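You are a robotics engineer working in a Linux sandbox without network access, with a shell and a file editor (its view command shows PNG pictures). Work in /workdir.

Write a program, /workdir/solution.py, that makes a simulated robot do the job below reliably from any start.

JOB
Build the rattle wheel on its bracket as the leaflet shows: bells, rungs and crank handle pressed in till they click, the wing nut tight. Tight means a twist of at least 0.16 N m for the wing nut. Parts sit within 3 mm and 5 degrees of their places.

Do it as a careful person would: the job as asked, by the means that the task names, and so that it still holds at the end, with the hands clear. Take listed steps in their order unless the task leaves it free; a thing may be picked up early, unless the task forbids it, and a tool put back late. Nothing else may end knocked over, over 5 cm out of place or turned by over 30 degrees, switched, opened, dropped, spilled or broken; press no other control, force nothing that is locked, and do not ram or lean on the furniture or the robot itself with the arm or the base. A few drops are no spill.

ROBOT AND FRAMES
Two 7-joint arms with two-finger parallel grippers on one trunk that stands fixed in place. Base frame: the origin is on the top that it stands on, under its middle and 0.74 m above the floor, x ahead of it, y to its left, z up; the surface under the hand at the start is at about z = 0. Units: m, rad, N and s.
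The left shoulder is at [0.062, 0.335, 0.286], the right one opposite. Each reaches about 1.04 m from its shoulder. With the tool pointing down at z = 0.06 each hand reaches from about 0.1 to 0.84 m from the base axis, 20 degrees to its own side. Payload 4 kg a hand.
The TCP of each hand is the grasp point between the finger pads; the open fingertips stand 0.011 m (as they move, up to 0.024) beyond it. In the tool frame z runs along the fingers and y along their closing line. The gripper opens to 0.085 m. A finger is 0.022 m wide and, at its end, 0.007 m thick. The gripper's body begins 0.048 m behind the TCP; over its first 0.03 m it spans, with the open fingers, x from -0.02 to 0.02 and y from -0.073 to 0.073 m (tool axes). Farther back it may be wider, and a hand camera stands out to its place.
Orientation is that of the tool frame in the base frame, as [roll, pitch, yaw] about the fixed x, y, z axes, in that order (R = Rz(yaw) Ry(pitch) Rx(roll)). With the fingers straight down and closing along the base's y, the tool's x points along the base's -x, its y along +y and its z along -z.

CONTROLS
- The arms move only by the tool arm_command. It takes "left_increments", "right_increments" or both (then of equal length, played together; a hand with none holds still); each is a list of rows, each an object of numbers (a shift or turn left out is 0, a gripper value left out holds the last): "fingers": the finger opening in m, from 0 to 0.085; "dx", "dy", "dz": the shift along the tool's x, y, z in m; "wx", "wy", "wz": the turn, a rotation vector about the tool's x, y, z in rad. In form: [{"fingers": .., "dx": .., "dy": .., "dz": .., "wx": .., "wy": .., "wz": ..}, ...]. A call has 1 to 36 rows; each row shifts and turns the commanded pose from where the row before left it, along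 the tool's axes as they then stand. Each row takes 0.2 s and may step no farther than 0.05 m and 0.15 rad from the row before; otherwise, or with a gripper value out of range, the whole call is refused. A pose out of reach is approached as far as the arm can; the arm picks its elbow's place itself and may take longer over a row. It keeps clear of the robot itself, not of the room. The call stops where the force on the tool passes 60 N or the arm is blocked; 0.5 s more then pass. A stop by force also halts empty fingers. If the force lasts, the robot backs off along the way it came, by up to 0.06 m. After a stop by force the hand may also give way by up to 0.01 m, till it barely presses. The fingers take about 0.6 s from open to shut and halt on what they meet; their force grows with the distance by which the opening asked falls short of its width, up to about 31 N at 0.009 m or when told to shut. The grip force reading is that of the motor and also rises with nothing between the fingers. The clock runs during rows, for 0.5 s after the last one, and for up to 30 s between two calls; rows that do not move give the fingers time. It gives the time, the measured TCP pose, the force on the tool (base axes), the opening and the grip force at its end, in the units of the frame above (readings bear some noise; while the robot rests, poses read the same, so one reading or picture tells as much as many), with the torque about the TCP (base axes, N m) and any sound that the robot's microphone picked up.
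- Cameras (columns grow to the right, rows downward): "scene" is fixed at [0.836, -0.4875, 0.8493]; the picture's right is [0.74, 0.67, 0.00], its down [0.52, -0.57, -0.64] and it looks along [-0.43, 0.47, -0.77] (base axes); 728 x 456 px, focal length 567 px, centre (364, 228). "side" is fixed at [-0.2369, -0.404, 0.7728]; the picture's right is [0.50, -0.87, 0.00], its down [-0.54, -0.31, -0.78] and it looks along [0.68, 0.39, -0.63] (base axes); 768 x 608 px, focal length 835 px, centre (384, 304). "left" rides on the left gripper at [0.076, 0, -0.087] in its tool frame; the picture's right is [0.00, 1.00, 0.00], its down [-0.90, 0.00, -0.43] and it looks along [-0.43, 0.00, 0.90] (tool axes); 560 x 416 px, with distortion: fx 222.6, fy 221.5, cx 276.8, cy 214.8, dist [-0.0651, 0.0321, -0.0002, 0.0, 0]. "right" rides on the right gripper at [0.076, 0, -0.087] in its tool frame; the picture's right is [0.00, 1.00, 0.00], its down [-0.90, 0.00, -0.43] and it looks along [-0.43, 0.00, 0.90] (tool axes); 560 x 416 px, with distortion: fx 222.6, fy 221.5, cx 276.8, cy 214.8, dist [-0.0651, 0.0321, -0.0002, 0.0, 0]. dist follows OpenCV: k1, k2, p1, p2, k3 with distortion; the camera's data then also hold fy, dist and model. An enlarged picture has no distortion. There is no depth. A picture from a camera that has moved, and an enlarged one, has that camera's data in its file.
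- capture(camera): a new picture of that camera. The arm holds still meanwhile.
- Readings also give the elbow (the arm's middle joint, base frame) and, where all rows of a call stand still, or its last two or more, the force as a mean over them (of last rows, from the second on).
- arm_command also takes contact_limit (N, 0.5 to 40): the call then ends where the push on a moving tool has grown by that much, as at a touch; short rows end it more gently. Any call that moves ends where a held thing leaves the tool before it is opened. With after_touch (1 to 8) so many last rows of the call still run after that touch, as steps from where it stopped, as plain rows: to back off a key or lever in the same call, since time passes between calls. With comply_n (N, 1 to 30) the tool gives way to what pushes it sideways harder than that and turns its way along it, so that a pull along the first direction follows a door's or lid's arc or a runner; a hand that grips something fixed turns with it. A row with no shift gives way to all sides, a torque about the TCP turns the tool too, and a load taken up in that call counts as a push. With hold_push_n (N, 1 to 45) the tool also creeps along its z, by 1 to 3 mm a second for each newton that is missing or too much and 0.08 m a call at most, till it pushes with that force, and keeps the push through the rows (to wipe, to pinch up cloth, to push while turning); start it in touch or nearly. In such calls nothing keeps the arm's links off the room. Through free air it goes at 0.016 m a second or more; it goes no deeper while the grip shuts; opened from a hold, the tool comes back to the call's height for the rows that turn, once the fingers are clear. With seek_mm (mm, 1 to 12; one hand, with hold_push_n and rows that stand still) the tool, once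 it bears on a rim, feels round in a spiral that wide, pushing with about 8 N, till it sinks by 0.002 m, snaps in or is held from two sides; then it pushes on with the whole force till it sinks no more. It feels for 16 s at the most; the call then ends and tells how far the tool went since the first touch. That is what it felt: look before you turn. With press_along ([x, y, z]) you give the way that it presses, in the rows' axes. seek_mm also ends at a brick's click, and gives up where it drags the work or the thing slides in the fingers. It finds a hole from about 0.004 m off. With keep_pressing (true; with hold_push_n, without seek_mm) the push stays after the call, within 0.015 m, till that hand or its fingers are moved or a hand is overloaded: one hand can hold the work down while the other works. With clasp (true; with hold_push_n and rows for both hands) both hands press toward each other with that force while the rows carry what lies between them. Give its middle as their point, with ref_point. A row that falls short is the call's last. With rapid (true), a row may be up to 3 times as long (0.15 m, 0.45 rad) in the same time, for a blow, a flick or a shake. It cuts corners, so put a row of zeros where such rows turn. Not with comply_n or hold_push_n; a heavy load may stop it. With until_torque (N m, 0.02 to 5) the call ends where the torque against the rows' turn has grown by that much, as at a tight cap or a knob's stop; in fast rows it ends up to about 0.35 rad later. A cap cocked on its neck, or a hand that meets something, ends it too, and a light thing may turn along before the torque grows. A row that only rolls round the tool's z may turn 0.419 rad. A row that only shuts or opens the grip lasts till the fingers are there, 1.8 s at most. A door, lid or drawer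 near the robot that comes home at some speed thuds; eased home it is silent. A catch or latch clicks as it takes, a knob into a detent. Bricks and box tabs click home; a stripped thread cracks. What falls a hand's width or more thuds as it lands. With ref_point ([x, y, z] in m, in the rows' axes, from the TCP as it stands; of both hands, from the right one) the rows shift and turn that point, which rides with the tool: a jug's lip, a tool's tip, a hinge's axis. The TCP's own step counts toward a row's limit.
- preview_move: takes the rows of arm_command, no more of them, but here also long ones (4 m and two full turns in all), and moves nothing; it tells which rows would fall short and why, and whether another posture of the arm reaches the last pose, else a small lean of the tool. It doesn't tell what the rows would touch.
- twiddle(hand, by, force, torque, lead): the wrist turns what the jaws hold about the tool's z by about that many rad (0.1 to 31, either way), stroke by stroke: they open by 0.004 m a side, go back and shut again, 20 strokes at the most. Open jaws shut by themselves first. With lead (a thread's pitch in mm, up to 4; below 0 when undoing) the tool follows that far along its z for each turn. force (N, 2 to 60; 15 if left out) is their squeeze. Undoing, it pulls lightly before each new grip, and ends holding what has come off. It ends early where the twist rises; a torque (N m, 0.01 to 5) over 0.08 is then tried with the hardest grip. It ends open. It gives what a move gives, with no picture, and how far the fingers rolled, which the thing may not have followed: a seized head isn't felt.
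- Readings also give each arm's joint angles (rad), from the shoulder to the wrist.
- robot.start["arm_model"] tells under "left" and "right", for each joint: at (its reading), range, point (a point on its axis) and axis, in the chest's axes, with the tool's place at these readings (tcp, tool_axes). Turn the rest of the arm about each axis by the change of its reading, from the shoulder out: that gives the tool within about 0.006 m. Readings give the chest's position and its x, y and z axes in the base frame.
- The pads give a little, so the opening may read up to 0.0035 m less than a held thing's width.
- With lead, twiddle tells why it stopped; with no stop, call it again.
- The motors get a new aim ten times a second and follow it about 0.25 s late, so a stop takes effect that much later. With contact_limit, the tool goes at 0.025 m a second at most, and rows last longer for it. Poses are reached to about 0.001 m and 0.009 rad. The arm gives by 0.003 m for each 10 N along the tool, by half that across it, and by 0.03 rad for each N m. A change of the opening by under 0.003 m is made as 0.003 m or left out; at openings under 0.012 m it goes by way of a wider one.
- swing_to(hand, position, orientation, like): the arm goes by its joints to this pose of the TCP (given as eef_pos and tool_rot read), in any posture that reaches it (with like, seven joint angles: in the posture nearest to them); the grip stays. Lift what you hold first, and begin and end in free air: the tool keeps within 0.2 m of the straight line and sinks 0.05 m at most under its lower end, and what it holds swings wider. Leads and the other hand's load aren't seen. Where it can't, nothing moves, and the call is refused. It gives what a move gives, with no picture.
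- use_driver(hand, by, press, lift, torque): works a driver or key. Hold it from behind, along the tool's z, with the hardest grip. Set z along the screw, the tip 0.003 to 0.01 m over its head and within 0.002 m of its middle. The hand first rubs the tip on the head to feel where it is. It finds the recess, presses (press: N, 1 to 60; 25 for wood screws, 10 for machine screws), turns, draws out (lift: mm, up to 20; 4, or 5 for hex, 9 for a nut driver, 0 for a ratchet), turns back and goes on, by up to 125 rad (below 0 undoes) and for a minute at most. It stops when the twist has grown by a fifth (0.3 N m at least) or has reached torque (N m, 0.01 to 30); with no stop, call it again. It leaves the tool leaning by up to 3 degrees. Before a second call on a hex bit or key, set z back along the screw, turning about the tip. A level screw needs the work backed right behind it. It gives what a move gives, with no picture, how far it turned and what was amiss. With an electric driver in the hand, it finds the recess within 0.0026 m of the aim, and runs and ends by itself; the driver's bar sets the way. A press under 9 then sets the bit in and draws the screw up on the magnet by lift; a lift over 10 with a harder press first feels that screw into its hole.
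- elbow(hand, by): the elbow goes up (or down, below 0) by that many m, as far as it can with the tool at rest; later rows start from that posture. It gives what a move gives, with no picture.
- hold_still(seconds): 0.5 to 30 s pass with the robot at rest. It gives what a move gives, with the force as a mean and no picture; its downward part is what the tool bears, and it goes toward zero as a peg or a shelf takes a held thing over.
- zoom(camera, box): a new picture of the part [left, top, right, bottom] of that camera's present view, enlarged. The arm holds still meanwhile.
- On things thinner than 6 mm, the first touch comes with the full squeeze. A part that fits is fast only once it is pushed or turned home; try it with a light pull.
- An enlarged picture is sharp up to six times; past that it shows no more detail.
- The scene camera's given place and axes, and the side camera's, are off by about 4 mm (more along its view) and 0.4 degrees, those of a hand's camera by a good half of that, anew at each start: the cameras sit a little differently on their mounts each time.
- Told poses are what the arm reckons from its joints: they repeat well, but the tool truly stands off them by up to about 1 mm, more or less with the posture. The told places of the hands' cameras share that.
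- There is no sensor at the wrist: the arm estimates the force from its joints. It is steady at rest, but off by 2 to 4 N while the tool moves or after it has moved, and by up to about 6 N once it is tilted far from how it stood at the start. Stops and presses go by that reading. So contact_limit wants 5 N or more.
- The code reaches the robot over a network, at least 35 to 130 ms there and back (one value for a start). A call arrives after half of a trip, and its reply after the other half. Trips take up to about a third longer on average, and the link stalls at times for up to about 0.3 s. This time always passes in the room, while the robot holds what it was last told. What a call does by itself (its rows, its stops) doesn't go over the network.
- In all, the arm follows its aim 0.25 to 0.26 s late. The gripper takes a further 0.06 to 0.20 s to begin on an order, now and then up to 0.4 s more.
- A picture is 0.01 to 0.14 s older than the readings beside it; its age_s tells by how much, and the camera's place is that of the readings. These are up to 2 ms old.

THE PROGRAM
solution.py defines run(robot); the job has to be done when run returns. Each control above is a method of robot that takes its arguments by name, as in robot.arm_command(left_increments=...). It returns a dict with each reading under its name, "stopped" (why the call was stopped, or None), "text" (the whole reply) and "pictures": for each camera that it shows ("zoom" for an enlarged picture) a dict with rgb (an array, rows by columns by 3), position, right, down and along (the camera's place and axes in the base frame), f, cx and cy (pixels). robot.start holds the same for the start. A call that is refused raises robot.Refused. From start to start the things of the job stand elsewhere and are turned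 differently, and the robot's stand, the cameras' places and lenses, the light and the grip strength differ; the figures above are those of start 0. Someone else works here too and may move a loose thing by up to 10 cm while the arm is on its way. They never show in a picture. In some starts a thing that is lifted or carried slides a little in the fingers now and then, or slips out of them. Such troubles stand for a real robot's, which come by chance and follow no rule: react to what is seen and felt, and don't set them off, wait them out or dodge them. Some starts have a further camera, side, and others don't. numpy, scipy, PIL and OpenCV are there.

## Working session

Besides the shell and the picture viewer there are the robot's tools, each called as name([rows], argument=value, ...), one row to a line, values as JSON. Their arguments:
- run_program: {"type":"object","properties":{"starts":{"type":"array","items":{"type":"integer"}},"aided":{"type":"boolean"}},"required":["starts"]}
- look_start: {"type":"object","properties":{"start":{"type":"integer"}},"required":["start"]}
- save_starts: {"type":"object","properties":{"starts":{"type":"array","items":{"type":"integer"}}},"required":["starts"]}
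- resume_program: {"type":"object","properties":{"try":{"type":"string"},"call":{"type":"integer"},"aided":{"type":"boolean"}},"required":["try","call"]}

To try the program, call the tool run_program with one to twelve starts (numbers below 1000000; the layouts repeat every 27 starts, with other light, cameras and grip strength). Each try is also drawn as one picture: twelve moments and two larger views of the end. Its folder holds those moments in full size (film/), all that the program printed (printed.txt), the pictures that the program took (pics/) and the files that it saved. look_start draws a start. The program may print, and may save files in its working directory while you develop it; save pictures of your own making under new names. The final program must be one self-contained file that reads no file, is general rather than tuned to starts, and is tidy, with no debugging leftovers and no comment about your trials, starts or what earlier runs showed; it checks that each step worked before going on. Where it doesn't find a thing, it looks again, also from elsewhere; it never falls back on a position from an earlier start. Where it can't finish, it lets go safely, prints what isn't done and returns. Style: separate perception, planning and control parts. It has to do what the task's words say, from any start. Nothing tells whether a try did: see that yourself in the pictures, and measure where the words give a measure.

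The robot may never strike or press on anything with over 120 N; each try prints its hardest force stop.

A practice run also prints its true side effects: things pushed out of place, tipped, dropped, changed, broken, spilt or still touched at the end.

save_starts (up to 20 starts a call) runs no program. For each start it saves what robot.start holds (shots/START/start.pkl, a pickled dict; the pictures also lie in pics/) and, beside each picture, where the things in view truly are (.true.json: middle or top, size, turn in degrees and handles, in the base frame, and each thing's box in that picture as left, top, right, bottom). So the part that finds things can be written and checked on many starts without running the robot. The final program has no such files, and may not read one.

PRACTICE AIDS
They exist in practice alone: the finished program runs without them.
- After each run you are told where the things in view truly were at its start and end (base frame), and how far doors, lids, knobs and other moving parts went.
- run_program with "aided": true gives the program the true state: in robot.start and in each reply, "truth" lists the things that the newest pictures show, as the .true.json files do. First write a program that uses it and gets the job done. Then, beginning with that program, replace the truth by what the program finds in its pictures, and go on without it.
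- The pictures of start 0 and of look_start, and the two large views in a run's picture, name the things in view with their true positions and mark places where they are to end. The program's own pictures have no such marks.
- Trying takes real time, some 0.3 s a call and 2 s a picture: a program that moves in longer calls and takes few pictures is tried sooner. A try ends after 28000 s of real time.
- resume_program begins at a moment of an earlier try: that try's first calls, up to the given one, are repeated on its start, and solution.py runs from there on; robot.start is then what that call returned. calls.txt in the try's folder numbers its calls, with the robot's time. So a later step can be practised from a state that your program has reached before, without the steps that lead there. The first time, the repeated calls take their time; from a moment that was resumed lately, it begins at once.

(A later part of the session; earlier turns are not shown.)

```bash
cd /workdir; wc -l src/*.py; cat src/50_planning.py
```

```text
   251 src/10_geometry.py
   145 src/20_models.py
   329 src/30_perception.py
   174 src/35_search.py
    93 src/40_world.py
   480 src/50_planning.py
   233 src/60_control.py
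   373 src/70_observer.py
   162 src/80_handler.py
   443 src/90_job.py
  2683 total
# ======================================================================================
# Planning: how to hold each part, and the ways between
# ======================================================================================

Grip = namedtuple('Grip', 'width floor')  # floor: how far over the part's underside the fingers end
GRIPS = {SPACER: Grip(20, 4), HUB: Grip(26, 36), BELL: Grip(20, 11), RUNG: Grip(12, 44),
         COVER: Grip(28, 12.5), WASHER: Grip(24, 1.3), NUT: Grip(17.6, 2.5), CRANK: Grip(19, 14)}
# Where else a fallen part can be held: (height on its axis, width there).
HOLDS = {SPACER: [(7, 20)], WASHER: [(3, 24)], NUT: [(13, 37)], BELL: [(BALL, 20), (4, 12)],
         CRANK: [(21.5, 19), (5, 15)], RUNG: [(height, 12) for height in (43, 55, 32, 21, 9)], HUB: [], COVER: []}
PAD_SPOTS = [(0, 8), (6, 5), (-6, 5), (0, 4.5), (7, 3), (-7, 3)]  # from the pads' middle line and from their end
ROOM_TO_CLOSE = 12  # the jaws come open by this much more than the part's width
LOOK_BACK = 45  # a part is looked at from this far before its grasp
LONGEST_REACH, SHORTEST_REACH = 722, 262
WIDEST_ROLL = 150 * DEG
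PARKING_HEIGHT = 430
FIRST_TURN = -60 * DEG  # starts the wing nut on its thread
FORK_GAP, FORK_OPEN, FORK_PLAY = 21, 48, 30 * DEG  # the fingers as a fork that drives the nut by its wings
FORK_SWING = 105 * DEG  # a stroke runs from this roll to its opposite
HEADINGS = np.arange(0, 360, 15) * DEG
TILTS = np.array([0, 10, -10, 20, 30, 40, 50, 60]) * DEG
FIXTURES = (TABLE + stack((60, 0, 130), (35, 130, 900))
            + stack((50, 0, 350)).moved(shift(62, 335)) + stack((50, 0, 350)).moved(shift(62, -335)))

# grasp: the tool's pose in the part's frame; pull: the level shift that frees the part before it is lifted
Transfer = namedtuple('Transfer', 'cost arm grasp width goal pull', defaults=[np.zeros(3)])


def pointing(heading, tilt=0.0):
    """The tool turned fingers down, its camera toward the heading, its fingers swung that way by the tilt."""
    return about('z', heading) @ about('y', -tilt) @ about('x', np.pi)


def heading_of(tool):
    return bearing(tool[:2, 1]) + np.pi / 2


def grasp_on(grip, heading, tilt):
    """The tool's pose in a part's frame. A tilted hand takes the part near the low corner of its pads."""
    aside = np.clip(tilt / (15 * DEG), -1, 1) * 5
    rise = (11 - abs(aside)) * abs(np.sin(tilt))
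    return shift(z=grip.floor + rise) @ pointing(heading, tilt) @ shift(aside, 0, -fingertip(grip.width))


def wrist_of(tool):
    return apply(tool, (0, 0, -WRIST_BEHIND_TCP))


def roll_of(arm, tool):
    """About how far the last joint stands from its middle, where the camera faces away from the shoulder."""
    return wrap(heading_of(tool) - bearing(wrist_of(tool) - arm.shoulder))


def elbow_of(arm, wrist):
    """Where the elbow is if it stands straight over the line from the shoulder to the wrist."""
    ahead = unit(wrist - arm.shoulder)
    length = np.clip(np.linalg.norm(wrist - arm.shoulder), 110, UPPER_ARM + FOREARM)
    along = (length ** 2 + UPPER_ARM ** 2 - FOREARM ** 2) / (2 * length)
    up = unit((0, 0, 1) - ahead * ahead[2])
    return arm.shoulder + along * ahead + np.sqrt(max(UPPER_ARM ** 2 - along ** 2, 0)) * up


def posture(arm, tool):
    """The joint angles for a tool pose, with the elbow up."""
    wrist = wrist_of(tool)
    elbow, azimuth = elbow_of(arm, wrist), bearing(wrist - arm.shoulder)
    upper, fore = (np.arctan2(link[0], link[2])
                   for link in apply(about('z', -azimuth), [elbow - arm.shoulder, wrist - elbow]))
    hand = about('y', -fore) @ about('z', -azimuth) @ tool
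    return np.array([azimuth, upper, 0.0, wrap(fore - upper), -bearing(hand[:2, 2]), lean_of(hand),
                     np.arctan2(hand[2, 1], hand[2, 0])])


def forearm_cloud(arm, tool):
    """Points under and beside the forearm."""
    wrist = wrist_of(tool)
    side = unit(np.cross((0, 0, 1), wrist - arm.shoulder))
    line = np.linspace(wrist, elbow_of(arm, wrist), 12)
    return np.vstack([line - (0, 0, 50), line + 42 * side - (0, 0, 30), line - 42 * side - (0, 0, 30)])


def strain(arm, tool):
    """The cost of a pose to the arm; infinite out of reach."""
    reach = np.linalg.norm(wrist_of(tool) - arm.shoulder)
    if not SHORTEST_REACH < reach < LONGEST_REACH:
        return np.inf
    swivel, bend, roll = np.abs(posture(arm, tool)[4:])
    roll = max(roll, abs(roll_of(arm, tool)))
    if roll > WIDEST_ROLL or swivel > 1.7 or not 0.35 < bend < 2.0:
        return np.inf
    return (max(0, reach - 685) / 30) ** 2 + max(0, 310 - reach) / 30 + 0.5 * (roll / WIDEST_ROLL) ** 4


def crowding(arm, tool, gap, obstacles):
    """The cost of the hand's nearness to things; infinite where it would touch."""
    cloud = np.vstack([apply(tool, hand_cloud(round(gap))), forearm_cloud(arm, tool)])
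    distances = (obstacles + FIXTURES).gaps(cloud).min(1)
    return np.inf if distances.min() < 0.8 else float((2 * np.maximum(0, 1 - distances / 12) ** 3
                                                       + 0.1 * (1 - distances / 30)).sum())


def pose_cost(arm, tools, gap, obstacles, passed=()):
    """The cost of standing at each of the tool poses, and of reaching the passed ones."""
    cost = max(strain(arm, tool) for tool in list(tools) + list(passed))
    if np.isfinite(cost):
        cost += max(crowding(arm, tool, gap, obstacles) for tool in tools)
    return cost


def pick_cost(arm, part, tool, gap, obstacles):
    """The cost of coming in along the tool to take a part, and of lifting it."""
    way_in = [tool, tool @ shift(z=-LOOK_BACK / 2), tool @ shift(z=-LOOK_BACK)]
    lifted = shift(z=70 if part.shape.radius < 30 else 30) @ tool
    mishaps = sum(np.linalg.norm(untwist(inverse(tool) @ other) / np.repeat((25, 0.4), 3)) < 1 for other in part.failed)
    return pose_cost(arm, way_in, gap, obstacles, [lifted]) + 3 * mishaps


def tilt_cost(tilt):
    return abs(tilt) / (14 * DEG) + 0.2 * (tilt < 0)


def plan_transfer(world, arms, part, goals, free_yaw, entry):
    """The cheapest way to take a part to one of the goal poses, coming down on it from the height `entry`.

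    The first arm is preferred. With free_yaw the part may end turned any way about the vertical.
    The wing nut is taken with its wings between the fingers, and so that it can be given its first turn.
    """
    grip, obstacles = GRIPS[part.shape], world.obstacles(part)
    gap = grip.width + ROOM_TO_CLOSE
    headings = np.array([0, np.pi]) if part.shape is NUT else HEADINGS
    best = None
    for arm_index, arm in enumerate(arms):
        for tilt in TILTS:
            base = tilt_cost(tilt) + 6 * arm_index
            if best and base > best.cost:
                continue

            @functools.lru_cache(maxsize=None)
            def place_cost(goal_index, heading):
                goal = goals[goal_index]
                tool = goal @ grasp_on(grip, heading * DEG, tilt)
                passed = [shift(z=entry - goal[2, 3]) @ tool]
                if part.shape is NUT:
                    passed.append(goal @ grasp_on(grip, heading * DEG + FIRST_TURN, tilt))
                return pose_cost(arm, [tool], gap, obstacles, passed)

            for heading in headings:
                grasp = grasp_on(grip, heading, tilt)
                tool = part.pose @ grasp
                cost = base + pick_cost(arm, part, tool, gap, obstacles)
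                if not np.isfinite(cost) or best and cost > best.cost:
                    continue
                for index in range(len(goals)):
                    for spin in HEADINGS if free_yaw else (0.0,):
                        goal = goals[index] @ about('z', spin)
                        rolls = [roll_of(arm, pose) for pose in (arm.pose, tool, goal @ grasp)]
                        total = (cost + place_cost(index, round((heading + spin) / DEG) % 360)
                                 + 0.08 * np.abs(np.diff(rolls)).sum())
                        if np.isfinite(total) and (best is None or total < best.cost):
                            best = Transfer(total, arm, grasp, grip.width, goal)
    return best


def way_out(part, tool, gap, obstacles):
    """The level pull that frees a taken part from what hangs over it, so that it can be lifted; or None."""
    skin = part.shape.solids.surface(4)
    cloud = np.vstack([apply(part.pose, skin[np.hypot(*skin[:, :2].T) > 5.5]), apply(tool, fingers(gap).surface(8))])
    allowed = np.minimum(obstacles.gaps(cloud).min(1) - 0.7, 1.0)
    pulls = [on_circle(radius, angle)[:3, 3] for radius in (10, 20, 35, 55) for angle in HEADINGS[::2]]
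    for pull in [np.zeros(3)] + pulls:
        steps = [pull + (0, 0, z) for z in range(6, 80, 9)]
        steps += [pull * share + (0, 0, 1) for share in np.linspace(1, 0, int(np.linalg.norm(pull) / 4), False)]
        if all((obstacles.gaps(cloud + step, 3).min(1) > allowed).all() for step in steps):
            return pull
    return None


def any_grasps(part):
    """All ways to hold a part that lies anyhow: (cost, turn, hold, width), the grasp being turn @ hold.

    The turn leaves the part's shape as it is; the hold closes along the turned part's y, or on its two ends.
    """
    shape = part.shape
    holds = [(0.0, grasp_on(GRIPS[shape], 0, tilt), GRIPS[shape].width) for tilt in TILTS]
    for (rank, (height, width)), (aside, depth) in itertools.product(enumerate(HOLDS[shape]), PAD_SPOTS):
        holds += [(0.3 * rank + (8 - depth) / 5,
                   shift(z=height) @ pointing(0, tilt) @ shift(aside, 0, depth - fingertip(width)), width)
                  for tilt in np.r_[-140:-20:15, 0, 35:150:10] * DEG]
    if shape in (SPACER, BELL, RUNG, CRANK):
        lying = about('y', LYING.get(shape, np.pi / 2))
        span = apply(lying, shape.solids.surface(2.0))[:, 0]
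        width = shape.height + (shape in LYING)
        middle = inverse(lying) @ shift((span.min() + span.max()) / 2, 0, middle_of(shape, lying)[2])
        holds += [(2 + (8 - depth) / 5, middle @ pointing(heading) @ shift(aside, 0, depth - fingertip(width)), width)
                  for aside, depth in PAD_SPOTS for heading in (np.pi / 2, -np.pi / 2)]
    for flip in [np.eye(4)] + [end_over_end(shape)] * (shape in TWO_ENDED):
        downhill = bearing(-(part.pose @ flip)[2, :2])
        for heading in downhill + HEADINGS:
            for cost, hold, width in holds:
                across_wings = width > GRIPS[NUT].width
                if shape is not NUT or abs(wrap(heading - np.pi / 2 * across_wings, np.pi)) < 0.13 + 0.3 * across_wings:
                    yield cost, flip @ about('z', heading), hold, width


def plan_clearings(world, view, shape):
    """Up to a dozen spots, well apart and in the open, where a view shows the table bare enough to take a part."""
    axle, obstacles = world.one(AXLE).pose[:3, 3], world.obstacles()
    spots = np.reshape(bare_spots(view, axle, max(30, shape.radius + 7, shape.height / 2), world.screens()), (-1, 3))
    costs = np.linalg.norm(spots - axle, axis=1) / 4 - obstacles.gaps(spots + (0, 0, 20), 110).min(0)
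    chosen = []
    for spot in spots[np.argsort(costs)]:
        if len(chosen) < 12 and all(np.linalg.norm(spot - other) > 75 for other in chosen):
            chosen.append(spot)
    return [shift(*spot) for spot in chosen]


def plan_set_down(world, arm, part, hold, width, spots, standing):
    """The cheapest (cost, pose) for a held part on one of the clear spots, standing or lying handily."""
    shape, obstacles = part.shape, world.obstacles(part)
    attitude = about('y', 0 if standing else np.sign(hold[0, 2]) * LYING.get(shape, np.pi / 2))
    attitude = shift(z=-apply(attitude, shape.solids.surface(2.0))[:, 2].min()) @ attitude
    attitude = shift(*-middle_of(shape, attitude) * (1, 1, 0)) @ attitude
    next_hold = shift(z=shape.height * 0.6) @ pointing(0, np.sign(hold[0, 2]) * 55 * DEG) @ shift(z=-28)
    next_hold = next_hold @ about('z', np.pi * (hold[0, 2] < 0))
    options = []
    for spot, heading in itertools.product(spots, HEADINGS):
        goal = upright(*spot[:3, 3], heading) @ attitude
        ease = strain(arm, goal @ hold) + 0.3 * abs(roll_of(arm, goal @ hold))
        if not standing:
            ease += min(8, strain(arm, goal @ next_hold) + 0.3 * abs(roll_of(arm, goal @ next_hold)))
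        options.append((ease + apart(spot, part.pose) / 400, goal))
    best, gap = (np.inf, None), width + ROOM_TO_CLOSE
    for cost, goal in sorted(options, key=lambda option: option[0]):
        if cost >= best[0]:
            break
        if obstacles.gaps(apply(shift(z=10) @ goal, shape.cloud)).min() > 7:
            cost += pose_cost(arm, [goal @ hold, goal @ hold @ shift(z=-30)], gap, obstacles)
            if not standing and cost < best[0]:
                cost += min(8, crowding(arm, goal @ next_hold, gap, obstacles) / 2)
            best = min(best, (cost, goal), key=lambda option: option[0])
    return best


def plan_rescue(world, arms, part, spots):
    """How to take a part that lies anyhow, and where to set it down: standing if that can be done."""
    obstacles, placings = world.obstacles(part), {}
    picks = []
    for cost, turn, hold, width in any_grasps(part):
        tool = part.pose @ turn @ hold
        tips = apply(tool, [(x, y * (width / 2 + 14), fingertip(width)) for x in (-11, 11) for y in (-1, 1)])
        if tool[2, 2] < -0.45 and abs(tool[2, 1]) < 0.6 and tips[:, 2].min() > 0.6:
            standing = hold[2, 2] < -0.4 and hold[0, 2] > -0.6
            cost += 2 * abs(tool[2, 1]) + 2 * (1 + tool[2, 2]) + (2 * (1 + hold[2, 2]) if standing else 7)
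            picks += [(cost + 6 * index + strain(arm, tool), arm, turn, hold, width, standing)
                      for index, arm in enumerate(arms)]
    best = Transfer(np.inf, None, None, 0, None)
    for cost, arm, turn, hold, width, standing in sorted(picks, key=lambda pick: pick[0]):
        if cost >= best.cost - 1:
            break
        tool = part.pose @ turn @ hold
        cost += pick_cost(arm, part, tool, width + ROOM_TO_CLOSE, obstacles) - strain(arm, tool)
        if cost >= best.cost - 1:
            continue
        key = (arm.side, hold.tobytes())
        if key not in placings:
            placings[key] = plan_set_down(world, arm, part, hold, width, spots, standing)
        placing, goal = placings[key]
        pull = way_out(part, tool, width, obstacles) if cost + placing < best.cost else None
        if pull is not None:
            best = Transfer(cost + placing, arm, turn @ hold, width, goal @ inverse(turn), pull)
    return best if best.arm else None


def free_slides(world, part):
    """The level shifts that a part can make, as (cost, shift); those that end in the open cost least."""
    obstacles, middle = world.obstacles(part), middle_of(part.shape, part.pose)
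    skin = apply(part.pose, part.shape.solids.surface(4))
    allowed = np.minimum(obstacles.gaps(skin).min(1), 0) - 2.5
    walls = [yaw_of(world.one(shape).pose) + angle for shape in (HOLDER, BRACKET) for angle in HEADINGS[::6]]
    for angle in np.r_[walls, HEADINGS]:
        for length in range(8, 130, 8):
            slide = on_circle(length, angle)[:3, 3]
            if (obstacles.gaps(skin + slide, 3).min(1) < allowed).any():
                break
            if length % 24 == 0:
                room = obstacles.gaps(middle + slide + [(0, 0, 20), (0, 0, 45), (0, 0, 70)], 60).min(0).mean()
                yield (60 - room) / 4 + length / 40, slide


def plan_push(world, arms, part):
    """A stroke of the shut fingers that brings a part more into the open: (arm, first tool pose, shift), or None."""
    obstacles, middle = world.obstacles(part), middle_of(part.shape, part.pose)
    skin, tips = apply(part.pose, part.shape.solids.surface(4)), fingers(0).surface(4) - (0, 0, fingertip(0))
    options, tilts = [], np.array([0, -15, 20, 40, 58]) * DEG
    for (cost, slide), heading, tilt in itertools.product(free_slides(world, part), HEADINGS[::3], tilts):
        way, hand = unit(slide), pointing(bearing(slide) + heading, tilt)
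        points = apply(hand, tips)
        rise = skin[:, 2].min() + 1.5 - points[:, 2].min()
        back = (points[points[:, 2] + rise < skin[:, 2].max()] @ way).max() - ((skin - middle) @ way).min() + 3
        for aside in (0, 5, -5):
            tip = np.r_[(middle - back * way + aside * np.cross(way, (0, 0, 1)))[:2], rise]
            options += [(cost + tilt_cost(tilt) / 2 + abs(aside) / 10 + 6 * index, arm,
                         shift(*tip) @ hand @ shift(z=-fingertip(0)), slide) for index, arm in enumerate(arms)]
    for _, arm, tool, slide in sorted(options, key=lambda option: option[0]):
        tools = [tool, tool @ shift(z=-LOOK_BACK / 2), tool @ shift(z=-LOOK_BACK)]
        tools += [shift(*slide * share) @ tool for share in (1, 0.5, 0.25, 0.75)]
        if (all(np.isfinite(strain(arm, each)) for each in tools)
                and all(np.isfinite(crowding(arm, each, 0, obstacles)) for each in tools)):
            return arm, tool, slide
    return None


def plan_stance(world, arm, pose, grip, gap, subject=None, back=0.0, rolls=None):
    """The cheapest tool pose for a grip on something upright at a pose, drawn back along the tool."""
    obstacles, outward = world.obstacles(subject), bearing(pose[:3, 3] - arm.shoulder)
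    best, best_cost = None, np.inf
    for tilt in TILTS:
        if tilt_cost(tilt) > best_cost:
            continue
        for heading in outward + (HEADINGS if rolls is None else np.array(rolls)):
            tool = shift(*pose[:3, 3]) @ grasp_on(grip, heading, tilt) @ shift(z=-back)
            cost = tilt_cost(tilt) + pose_cost(arm, [tool], gap, obstacles, [shift(z=25) @ tool])
            cost += 0.15 * abs(roll_of(arm, tool) - roll_of(arm, arm.pose))
            if cost < best_cost:
                best, best_cost = tool, cost
    return best


def plan_stroke(world, arm, handle, grip, angle):
    """A grasp on a handle of the wheel, and how much of the angle the hand can turn the wheel by."""
    wheel, gap, step = world.one(HUB), grip.width + ROOM_TO_CLOSE, np.sign(angle) * HEADINGS[1]
    centre, needed = shift(*wheel.pose[:3, 3]), int(np.ceil(angle / step))
    riders = sum((thing.shape.hull.moved(thing.pose) for thing in world.things
                  if thing.rides_on(wheel) and thing is not handle), Solids())
    fixed = world.obstacles(wheel)
    best = (np.inf, None, 0.0)
    for tilt, heading in itertools.product(TILTS[:6], HEADINGS):
        tool = shift(*handle.pose[:3, 3]) @ grasp_on(grip, heading, tilt)
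        tools = [centre @ about('z', k * step) @ inverse(centre) @ tool for k in range(needed + 1)]
        strains = [max(strain(arm, each), strain(arm, shift(z=30) @ each)) for each in tools]
        count = int(np.argmax(np.isinf(strains + [np.inf]))) - 1
        if count > 0:
            turned = min(count * abs(step), abs(angle))
            cost = tilt_cost(tilt) + max(strains[:count + 1]) + 3 * (np.ceil(abs(angle) / turned - 1e-6) - 1)
            if cost < best[0]:
                cost += crowding(arm, tool, gap, riders)
                cost += max(crowding(arm, each, gap, fixed) for each in tools[:count + 1])
                best = min(best, (cost, tool, np.sign(angle) * turned), key=lambda option: option[0])
    return best[1:]


def plan_fork(world, arm, nut_thing, seat):
    """The tool pose in the middle of a stroke that rolls the fingers around the wing nut."""
    outward, obstacles = bearing(seat[:3, 3] - arm.shoulder), world.obstacles(nut_thing)
    best, best_cost = None, np.inf
    for lean in np.array([0, 3, 5, 7, 10, 13, 16, 20]) * DEG:
        tool = shift(*seat[:3, 3] + (0, 0, 11)) @ pointing(outward, lean) @ shift(z=6 - fingertip(FORK_GAP))
        rolled = [tool @ about('z', roll) for roll in np.linspace(-FORK_SWING, FORK_SWING, 7)]
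        cost = lean / (5 * DEG) + pose_cost(arm, rolled, FORK_OPEN, obstacles, [shift(z=20) @ tool])
        if cost < best_cost:
            best, best_cost = tool, cost
    return best


def parking(arm):
    """A tool pose out of the way."""
    side = np.sign(arm.shoulder[1])
    return shift(*arm.shoulder[:2] + (270, side * 110), PARKING_HEIGHT) @ pointing(side * -100 * DEG)


def lookout(arm, number):
    """One of several tool poses from which the camera looks down on the arm's half of the table."""
    ahead, aside = ((450, 200), (520, 380), (350, 60))[number % 3]
    return shift(ahead, np.sign(arm.shoulder[1]) * aside, PARKING_HEIGHT) @ pointing(0, 25 * DEG)


def plan_overview(world, arm):
    """A tool pose from which the camera overlooks the holder, the axle and the way between them."""
    ends = np.array([world.one(shape).pose[:3, 3] for shape in (HOLDER, AXLE)])
    middle, across, obstacles = ends.mean(0), bearing(ends[1] - ends[0]) + np.pi / 2, world.obstacles()
    best, best_cost = None, np.inf
    for heading in across + np.array([0, 20, -20, 180, 160, 200]) * DEG:
        for tilt in np.array([12, 25, 0, 38, -12]) * DEG:
            for distance in (340, 300, 260):
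                tool = shift(*middle) @ pointing(heading, tilt) @ shift(0, 0, 87 - 0.97 * distance)
                tool = tool @ shift(x=0.22 * distance - 76)
                cost = (abs(tilt - 12 * DEG) / (15 * DEG) + (340 - distance) / 50 + abs(np.sin(heading - across))
                        + 0.5 * abs(roll_of(arm, tool)) + strain(arm, tool))
                if cost < best_cost and crowding(arm, tool, 85, obstacles) < 0.5:
                    best, best_cost = tool, cost
    return best


def plan_views(world, arm, point):
    """Up to three tool poses from which the camera sees a point, from well-spread directions."""
    obstacles, screens = world.obstacles(), world.screens()
    around = point + 8 * unit(np.array(list(itertools.product((-1, 0, 1), (-1, 0, 1), (0, 1)))))
    options = []
    for heading, tilt in itertools.product(HEADINGS[::2], np.array([-22, -8, 15, 32, 48, 62]) * DEG):
        for distance in (210, 280):
            tool = shift(*point) @ pointing(heading, tilt) @ shift(0.27 * distance - 76, 0, 87 - 0.96 * distance)
            cost, eye = strain(arm, tool), (tool @ CAMERA_MOUNT)[:3, 3]
            swivel, bend = posture(arm, tool)[4:6]
            if np.isfinite(cost) and abs(swivel) < 0.7 and bend > 0.6 and crowding(arm, tool, 85, obstacles) < 0.5:
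                options.append((cost + abs(tilt - 15 * DEG) + 0.3 * abs(roll_of(arm, tool))
                                + 6 * screens.hide(eye, around).mean(), tool, unit(eye - point)))
                break
    chosen = []
    while len(chosen) < min(3, len(options)):
        chosen.append(min(options, key=lambda option: option[0] + sum(
            5 * max(0.0, 1 - np.linalg.norm(option[2] - other[2]) / 0.8) ** 2 for other in chosen)))
    return sorted((option[1] for option in chosen), key=lambda tool: roll_of(arm, tool))


class HeightMap:
    """How high things stand at and near each spot of the table."""
    CELL, CORNER, MARGIN = 3.0, np.array([-300.0, -1200.0]), 12.0

    def __init__(self, things):
        self.heights = np.zeros((600, 800), np.float32)
        for thing in things:
            points = apply(thing.pose, thing.shape.cloud)
            np.maximum.at(self.heights, self.cells(points), points[:, 2])
        size = 2 * int(self.MARGIN / self.CELL) + 1
        self.heights = cv2.dilate(self.heights, cv2.getStructuringElement(cv2.MORPH_ELLIPSE, (size, size)))

    def cells(self, points):
        index = np.round((points[:, :2] - self.CORNER) / self.CELL).astype(int)
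        return tuple(np.clip(index, 0, np.array(self.heights.shape) - 1).T)

    def lift_needed(self, points):
        return max(0.0, float((self.heights[self.cells(points)] + self.MARGIN - points[:, 2]).max()))


def between(start, goal, turn, share):
    """A pose part way from one to the other, the heading turning by the given angle in all."""
    lean = untwist(inverse(about('z', turn) @ start) @ goal)[3:]
    pose = about('z', turn * share) @ start @ twist(np.r_[0, 0, 0, lean * share])
    pose[:3, 3] = start[:3, 3] + (goal[:3, 3] - start[:3, 3]) * share
    return pose


def eased(arm, tool, most):
    """A passing tool pose, swung by up to `most` if that keeps the wrist in reach and from flipping over."""
    side = unit(np.cross((0, 0, 1), wrist_of(tool) - arm.shoulder))

    def swung(angle):
        return twist(np.r_[tool[:3, 3], side * angle]) @ shift(*-tool[:3, 3]) @ tool

    def cost(angle):
        reach = np.linalg.norm(wrist_of(swung(angle)) - arm.shoulder)
        swivel, bend = posture(arm, swung(angle))[4:6]
        return (0.3 * abs(angle) + max(0, reach - LONGEST_REACH, SHORTEST_REACH - reach) / 100
                + max(0, 0.5 - bend * np.cos(swivel) - 0.5 * (bend * np.sin(swivel)) ** 2))

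    return swung(min(np.linspace(-most, most, 41), key=cost)) if cost(0) > 0 else tool


def plan_way(world, arm, goal, gap, held):
    """Tool poses from where the arm is to over the goal, lifted just enough to pass over everything."""
    start = arm.aim
    turn = roll_of(arm, goal) - roll_of(arm, start) + wrap(
        bearing(wrist_of(goal) - arm.shoulder) - bearing(wrist_of(start) - arm.shoulder))
    lean = np.linalg.norm(untwist(inverse(about('z', turn) @ start) @ goal)[3:])
    count = int(max(np.linalg.norm(goal[:3, 3] - start[:3, 3]) / 12, (abs(turn) + lean) / 0.07)) + 1
    cloud = np.vstack([hand_cloud(round(gap)), hand_cloud(round(arm.gap))]
                      + ([apply(held.local, held.shape.cloud)] if held else []))
    heights = HeightMap(world.apart_from(held))

    def lifted(poses):
        lifts = [heights.lift_needed(np.vstack([apply(pose, cloud), forearm_cloud(arm, pose)])) for pose in poses]
        taut = np.array(lifts)
        for i, j in itertools.combinations(range(count + 1), 2):
            taut[i:j + 1] = np.maximum(taut[i:j + 1], np.linspace(lifts[i], lifts[j], j - i + 1))
        return [shift(z=lift) @ pose for lift, pose in zip(taut, poses)]

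    way = lifted([between(start, goal, turn, share) for share in np.linspace(0, 1, count + 1)])
    return lifted([eased(arm, pose, min(0.06 * min(k, count - k), 0.8)) for k, pose in enumerate(way)])
```

```bash
cd /workdir; cat src/80_handler.py
```

```text
# ======================================================================================
# Handling: taking parts, setting them down, and picking up those that have fallen
# ======================================================================================

class Handler(Observer):
    def __init__(self, robot):
        super().__init__(robot)
        self.cleared = []  # spots of the table that something has been taken from
        self.first_sight = NO_FIX  # the held part in the tool frame, as it showed when it was taken

    def fetch(self, part, goals, free_yaw, entry):
        """Takes a part for one of the poses that `goals()` gives, and returns the one that the grasp suits."""
        for _ in range(6):
            if part.astray:
                self.search(part)
            else:
                self.overlook()
            plan = None
            if lean_of(part.pose) < DEG and not (part.shape is COVER and apart(part.pose, self.axle) < 10):
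                plan = self.approach(part, lambda: plan_transfer(self.world, self.arms, part, goals(), free_yaw, entry))
            if plan:
                self.grasp(part, plan)
                return plan.goal
            if not part.astray:
                self.rescue(part)
        raise Setback(f'the {part.shape.name} could not be taken')

    def approach(self, part, planner):
        """Goes before a part and looks at it, till it is where the plan takes it to be. Returns that plan.

        Returns None if there is no plan, or if the part is gone; it is then marked as astray.
        """
        for _ in range(4):
            plan = planner()
            if plan is None:
                return None
            self.take_arm(plan.arm)
            before = part.pose
            self.travel(before @ plan.grasp @ shift(z=-LOOK_BACK), plan.width + ROOM_TO_CLOSE)
            if not self.spot(part) and not part.settled:
                part.failed.append(before @ plan.grasp)
                break
            moved = untwist(inverse(before) @ part.pose)
            if np.linalg.norm(moved[:3]) < 4 and np.linalg.norm(moved[3:]) < 8 * DEG:
                return plan
        part.astray = True
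        return None

    def grasp(self, part, plan):
        arm, tool, lying_at = self.arm, part.pose @ plan.grasp, part.pose
        part.astray = True
        part.failed.append(tool)
        arm.glide(arm.line(tool @ shift(z=-26), 15))
        if arm.run(arm.line(tool, 5), contact_limit=8):
            if apply(inverse(tool), arm.pose[:3, 3])[2] < -3:
                raise Setback(f'the fingers met something on the way to the {part.shape.name}')
            arm.nudge((0, 0, 0.8))
        arm.set_gap(0)
        if abs(arm.gap - plan.width + 0.5) > 2.5:
            arm.set_gap(plan.width + ROOM_TO_CLOSE)
            raise Setback(f'the fingers did not close on the {part.shape.name}')
        local = inverse(arm.pose) @ part.pose
        local[1, 3] = 0 if lean_of(part.pose) < DEG else inverse(plan.grasp)[1, 3]
        part.put(arm.pose @ local, arm)
        arm.held, part.astray, part.failed, part.finds = part, False, [], []
        if apply(lying_at, part.shape.solids.surface(5))[:, 2].min() < 3:
            self.cleared.append(shift(*middle_of(part.shape, lying_at)[:2]))
        self.first_sight = self.look_in_hand((0.5, 0.5, 0, 0, 0, 0.1 * (part.shape in (HUB, COVER, NUT))))
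        if plan.pull.any():
            arm.nudge((0, 0, 1), plan.pull, step=5, contact_limit=6)

    def view_in_hand(self):
        part = self.arm.held
        return self.arm.look(middle_of(part.shape, part.pose), 2.3 * part.shape.radius + 0.5 * part.shape.height + 12)

    def look_in_hand(self, freedom):
        """The held part's fix in the tool frame."""
        arm, part = self.arm, self.arm.held
        fix = fit([self.view_in_hand()], part.shape, part.pose, freedom, self.world.screens(part), widths=(9, 5, 3))
        return fix._replace(pose=inverse(arm.pose) @ fix.pose)

    def check_hold(self):
        """Finds out whether the part has slid in the fingers, and takes that into account."""
        arm, part, first = self.arm, self.arm.held, self.first_sight
        if first.support < CLUTTER:
            return
        view, was, screens = self.view_in_hand(), arm.pose @ first.pose, self.world.screens(part)
        fixes = [fit([view], part.shape, shift(z=rise) @ was, (0.1, 0.1, 3 * (rise != 0), 0, 0, 0), screens)
                 for rise in (0, -1.5, -4, -6.5, -9, -11.5, 1.5, 4)]
        fix = max(fixes, key=lambda each: each.support + 0.05 * (each is fixes[0]))
        slide = fix.pose[2, 3] - was[2, 3]
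        if fix.support < 0.55 * first.support:
            raise Setback(f'the {part.shape.name} has turned in the fingers')
        if abs(slide) > 1:
            part.put(shift(z=slide) @ part.pose, arm)
            self.first_sight = first._replace(pose=inverse(arm.pose) @ shift(z=slide) @ was)

    def carry(self, goal):
        """Takes the held part to a pose."""
        self.travel(goal @ inverse(self.arm.held.local))

    def align(self, goal):
        self.arm.settle(goal @ inverse(self.arm.held.local))

    def let_go(self, pose, carrier=None):
        arm, part = self.arm, self.arm.held
        arm.held = None
        part.put(pose, carrier)
        arm.set_gap(arm.gap + ROOM_TO_CLOSE + 0.5)
        return part

    def clearings(self, shape):
        """Spots of the table that were seen to be free."""
        return plan_clearings(self.world, self.latest_overview, shape) + self.cleared

    def set_down(self, goal):
        """Lowers the held part to a clear spot and leaves it; where it comes to rest has to be seen."""
        arm = self.arm
        self.carry(shift(z=14) @ goal)
        if arm.nudge((0, 0, -19), step=4, contact_limit=7):
            arm.nudge((0, 0, 1))
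        part = self.let_go(goal)
        arm.glide(arm.line(shift(z=6) @ arm.aim @ shift(z=-30), 10))
        arm.glide(arm.line(shift(z=part.shape.height) @ arm.aim, 20))
        part.astray = True

    def rescue(self, part):
        """Takes a part as it lies, and stands it up on a clear spot, or at least lays it there more handily."""
        spots = self.clearings(part.shape) + [shift(*middle_of(part.shape, part.pose)[:2])] * int(part.pose[2, 3] < 14)
        plan = self.approach(part, lambda: plan_rescue(self.world, self.arms, part, spots))
        if plan:
            self.grasp(part, plan)
            self.set_down(plan.goal)
        elif not part.astray:
            self.push_clear(part)

    def push_clear(self, part):
        """Pushes a part that lies too cramped to be taken more into the open."""
        plan = plan_push(self.world, self.arms, part)
        if plan is None:
            part.astray = True
            raise Setback(f'no way to get at the {part.shape.name}')
        arm, tool, slide = plan
        self.take_arm(arm)
        self.travel(tool @ shift(z=-LOOK_BACK), 0)
        part.astray = True
        if not arm.run(arm.line(tool, 5), contact_limit=8):
            arm.nudge(slide, contact_limit=8)
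            part.put(shift(*(arm.pose - tool)[:2, 3]) @ part.pose)
        arm.glide(arm.line(arm.aim @ shift(z=-LOOK_BACK), 10))

    def put_aside(self):
        """Stands the held part on a clear spot, so that it can be taken anew."""
        arm, part = self.arm, self.arm.held
        turn, spots = about('z', heading_of(inverse(part.local))), self.clearings(part.shape)
        _, goal = plan_set_down(self.world, arm, part, inverse(part.local @ turn), arm.gap, spots, True)
        if goal is None:
            self.let_go(part.pose).astray = True
        else:
            self.set_down(goal @ inverse(turn))
```

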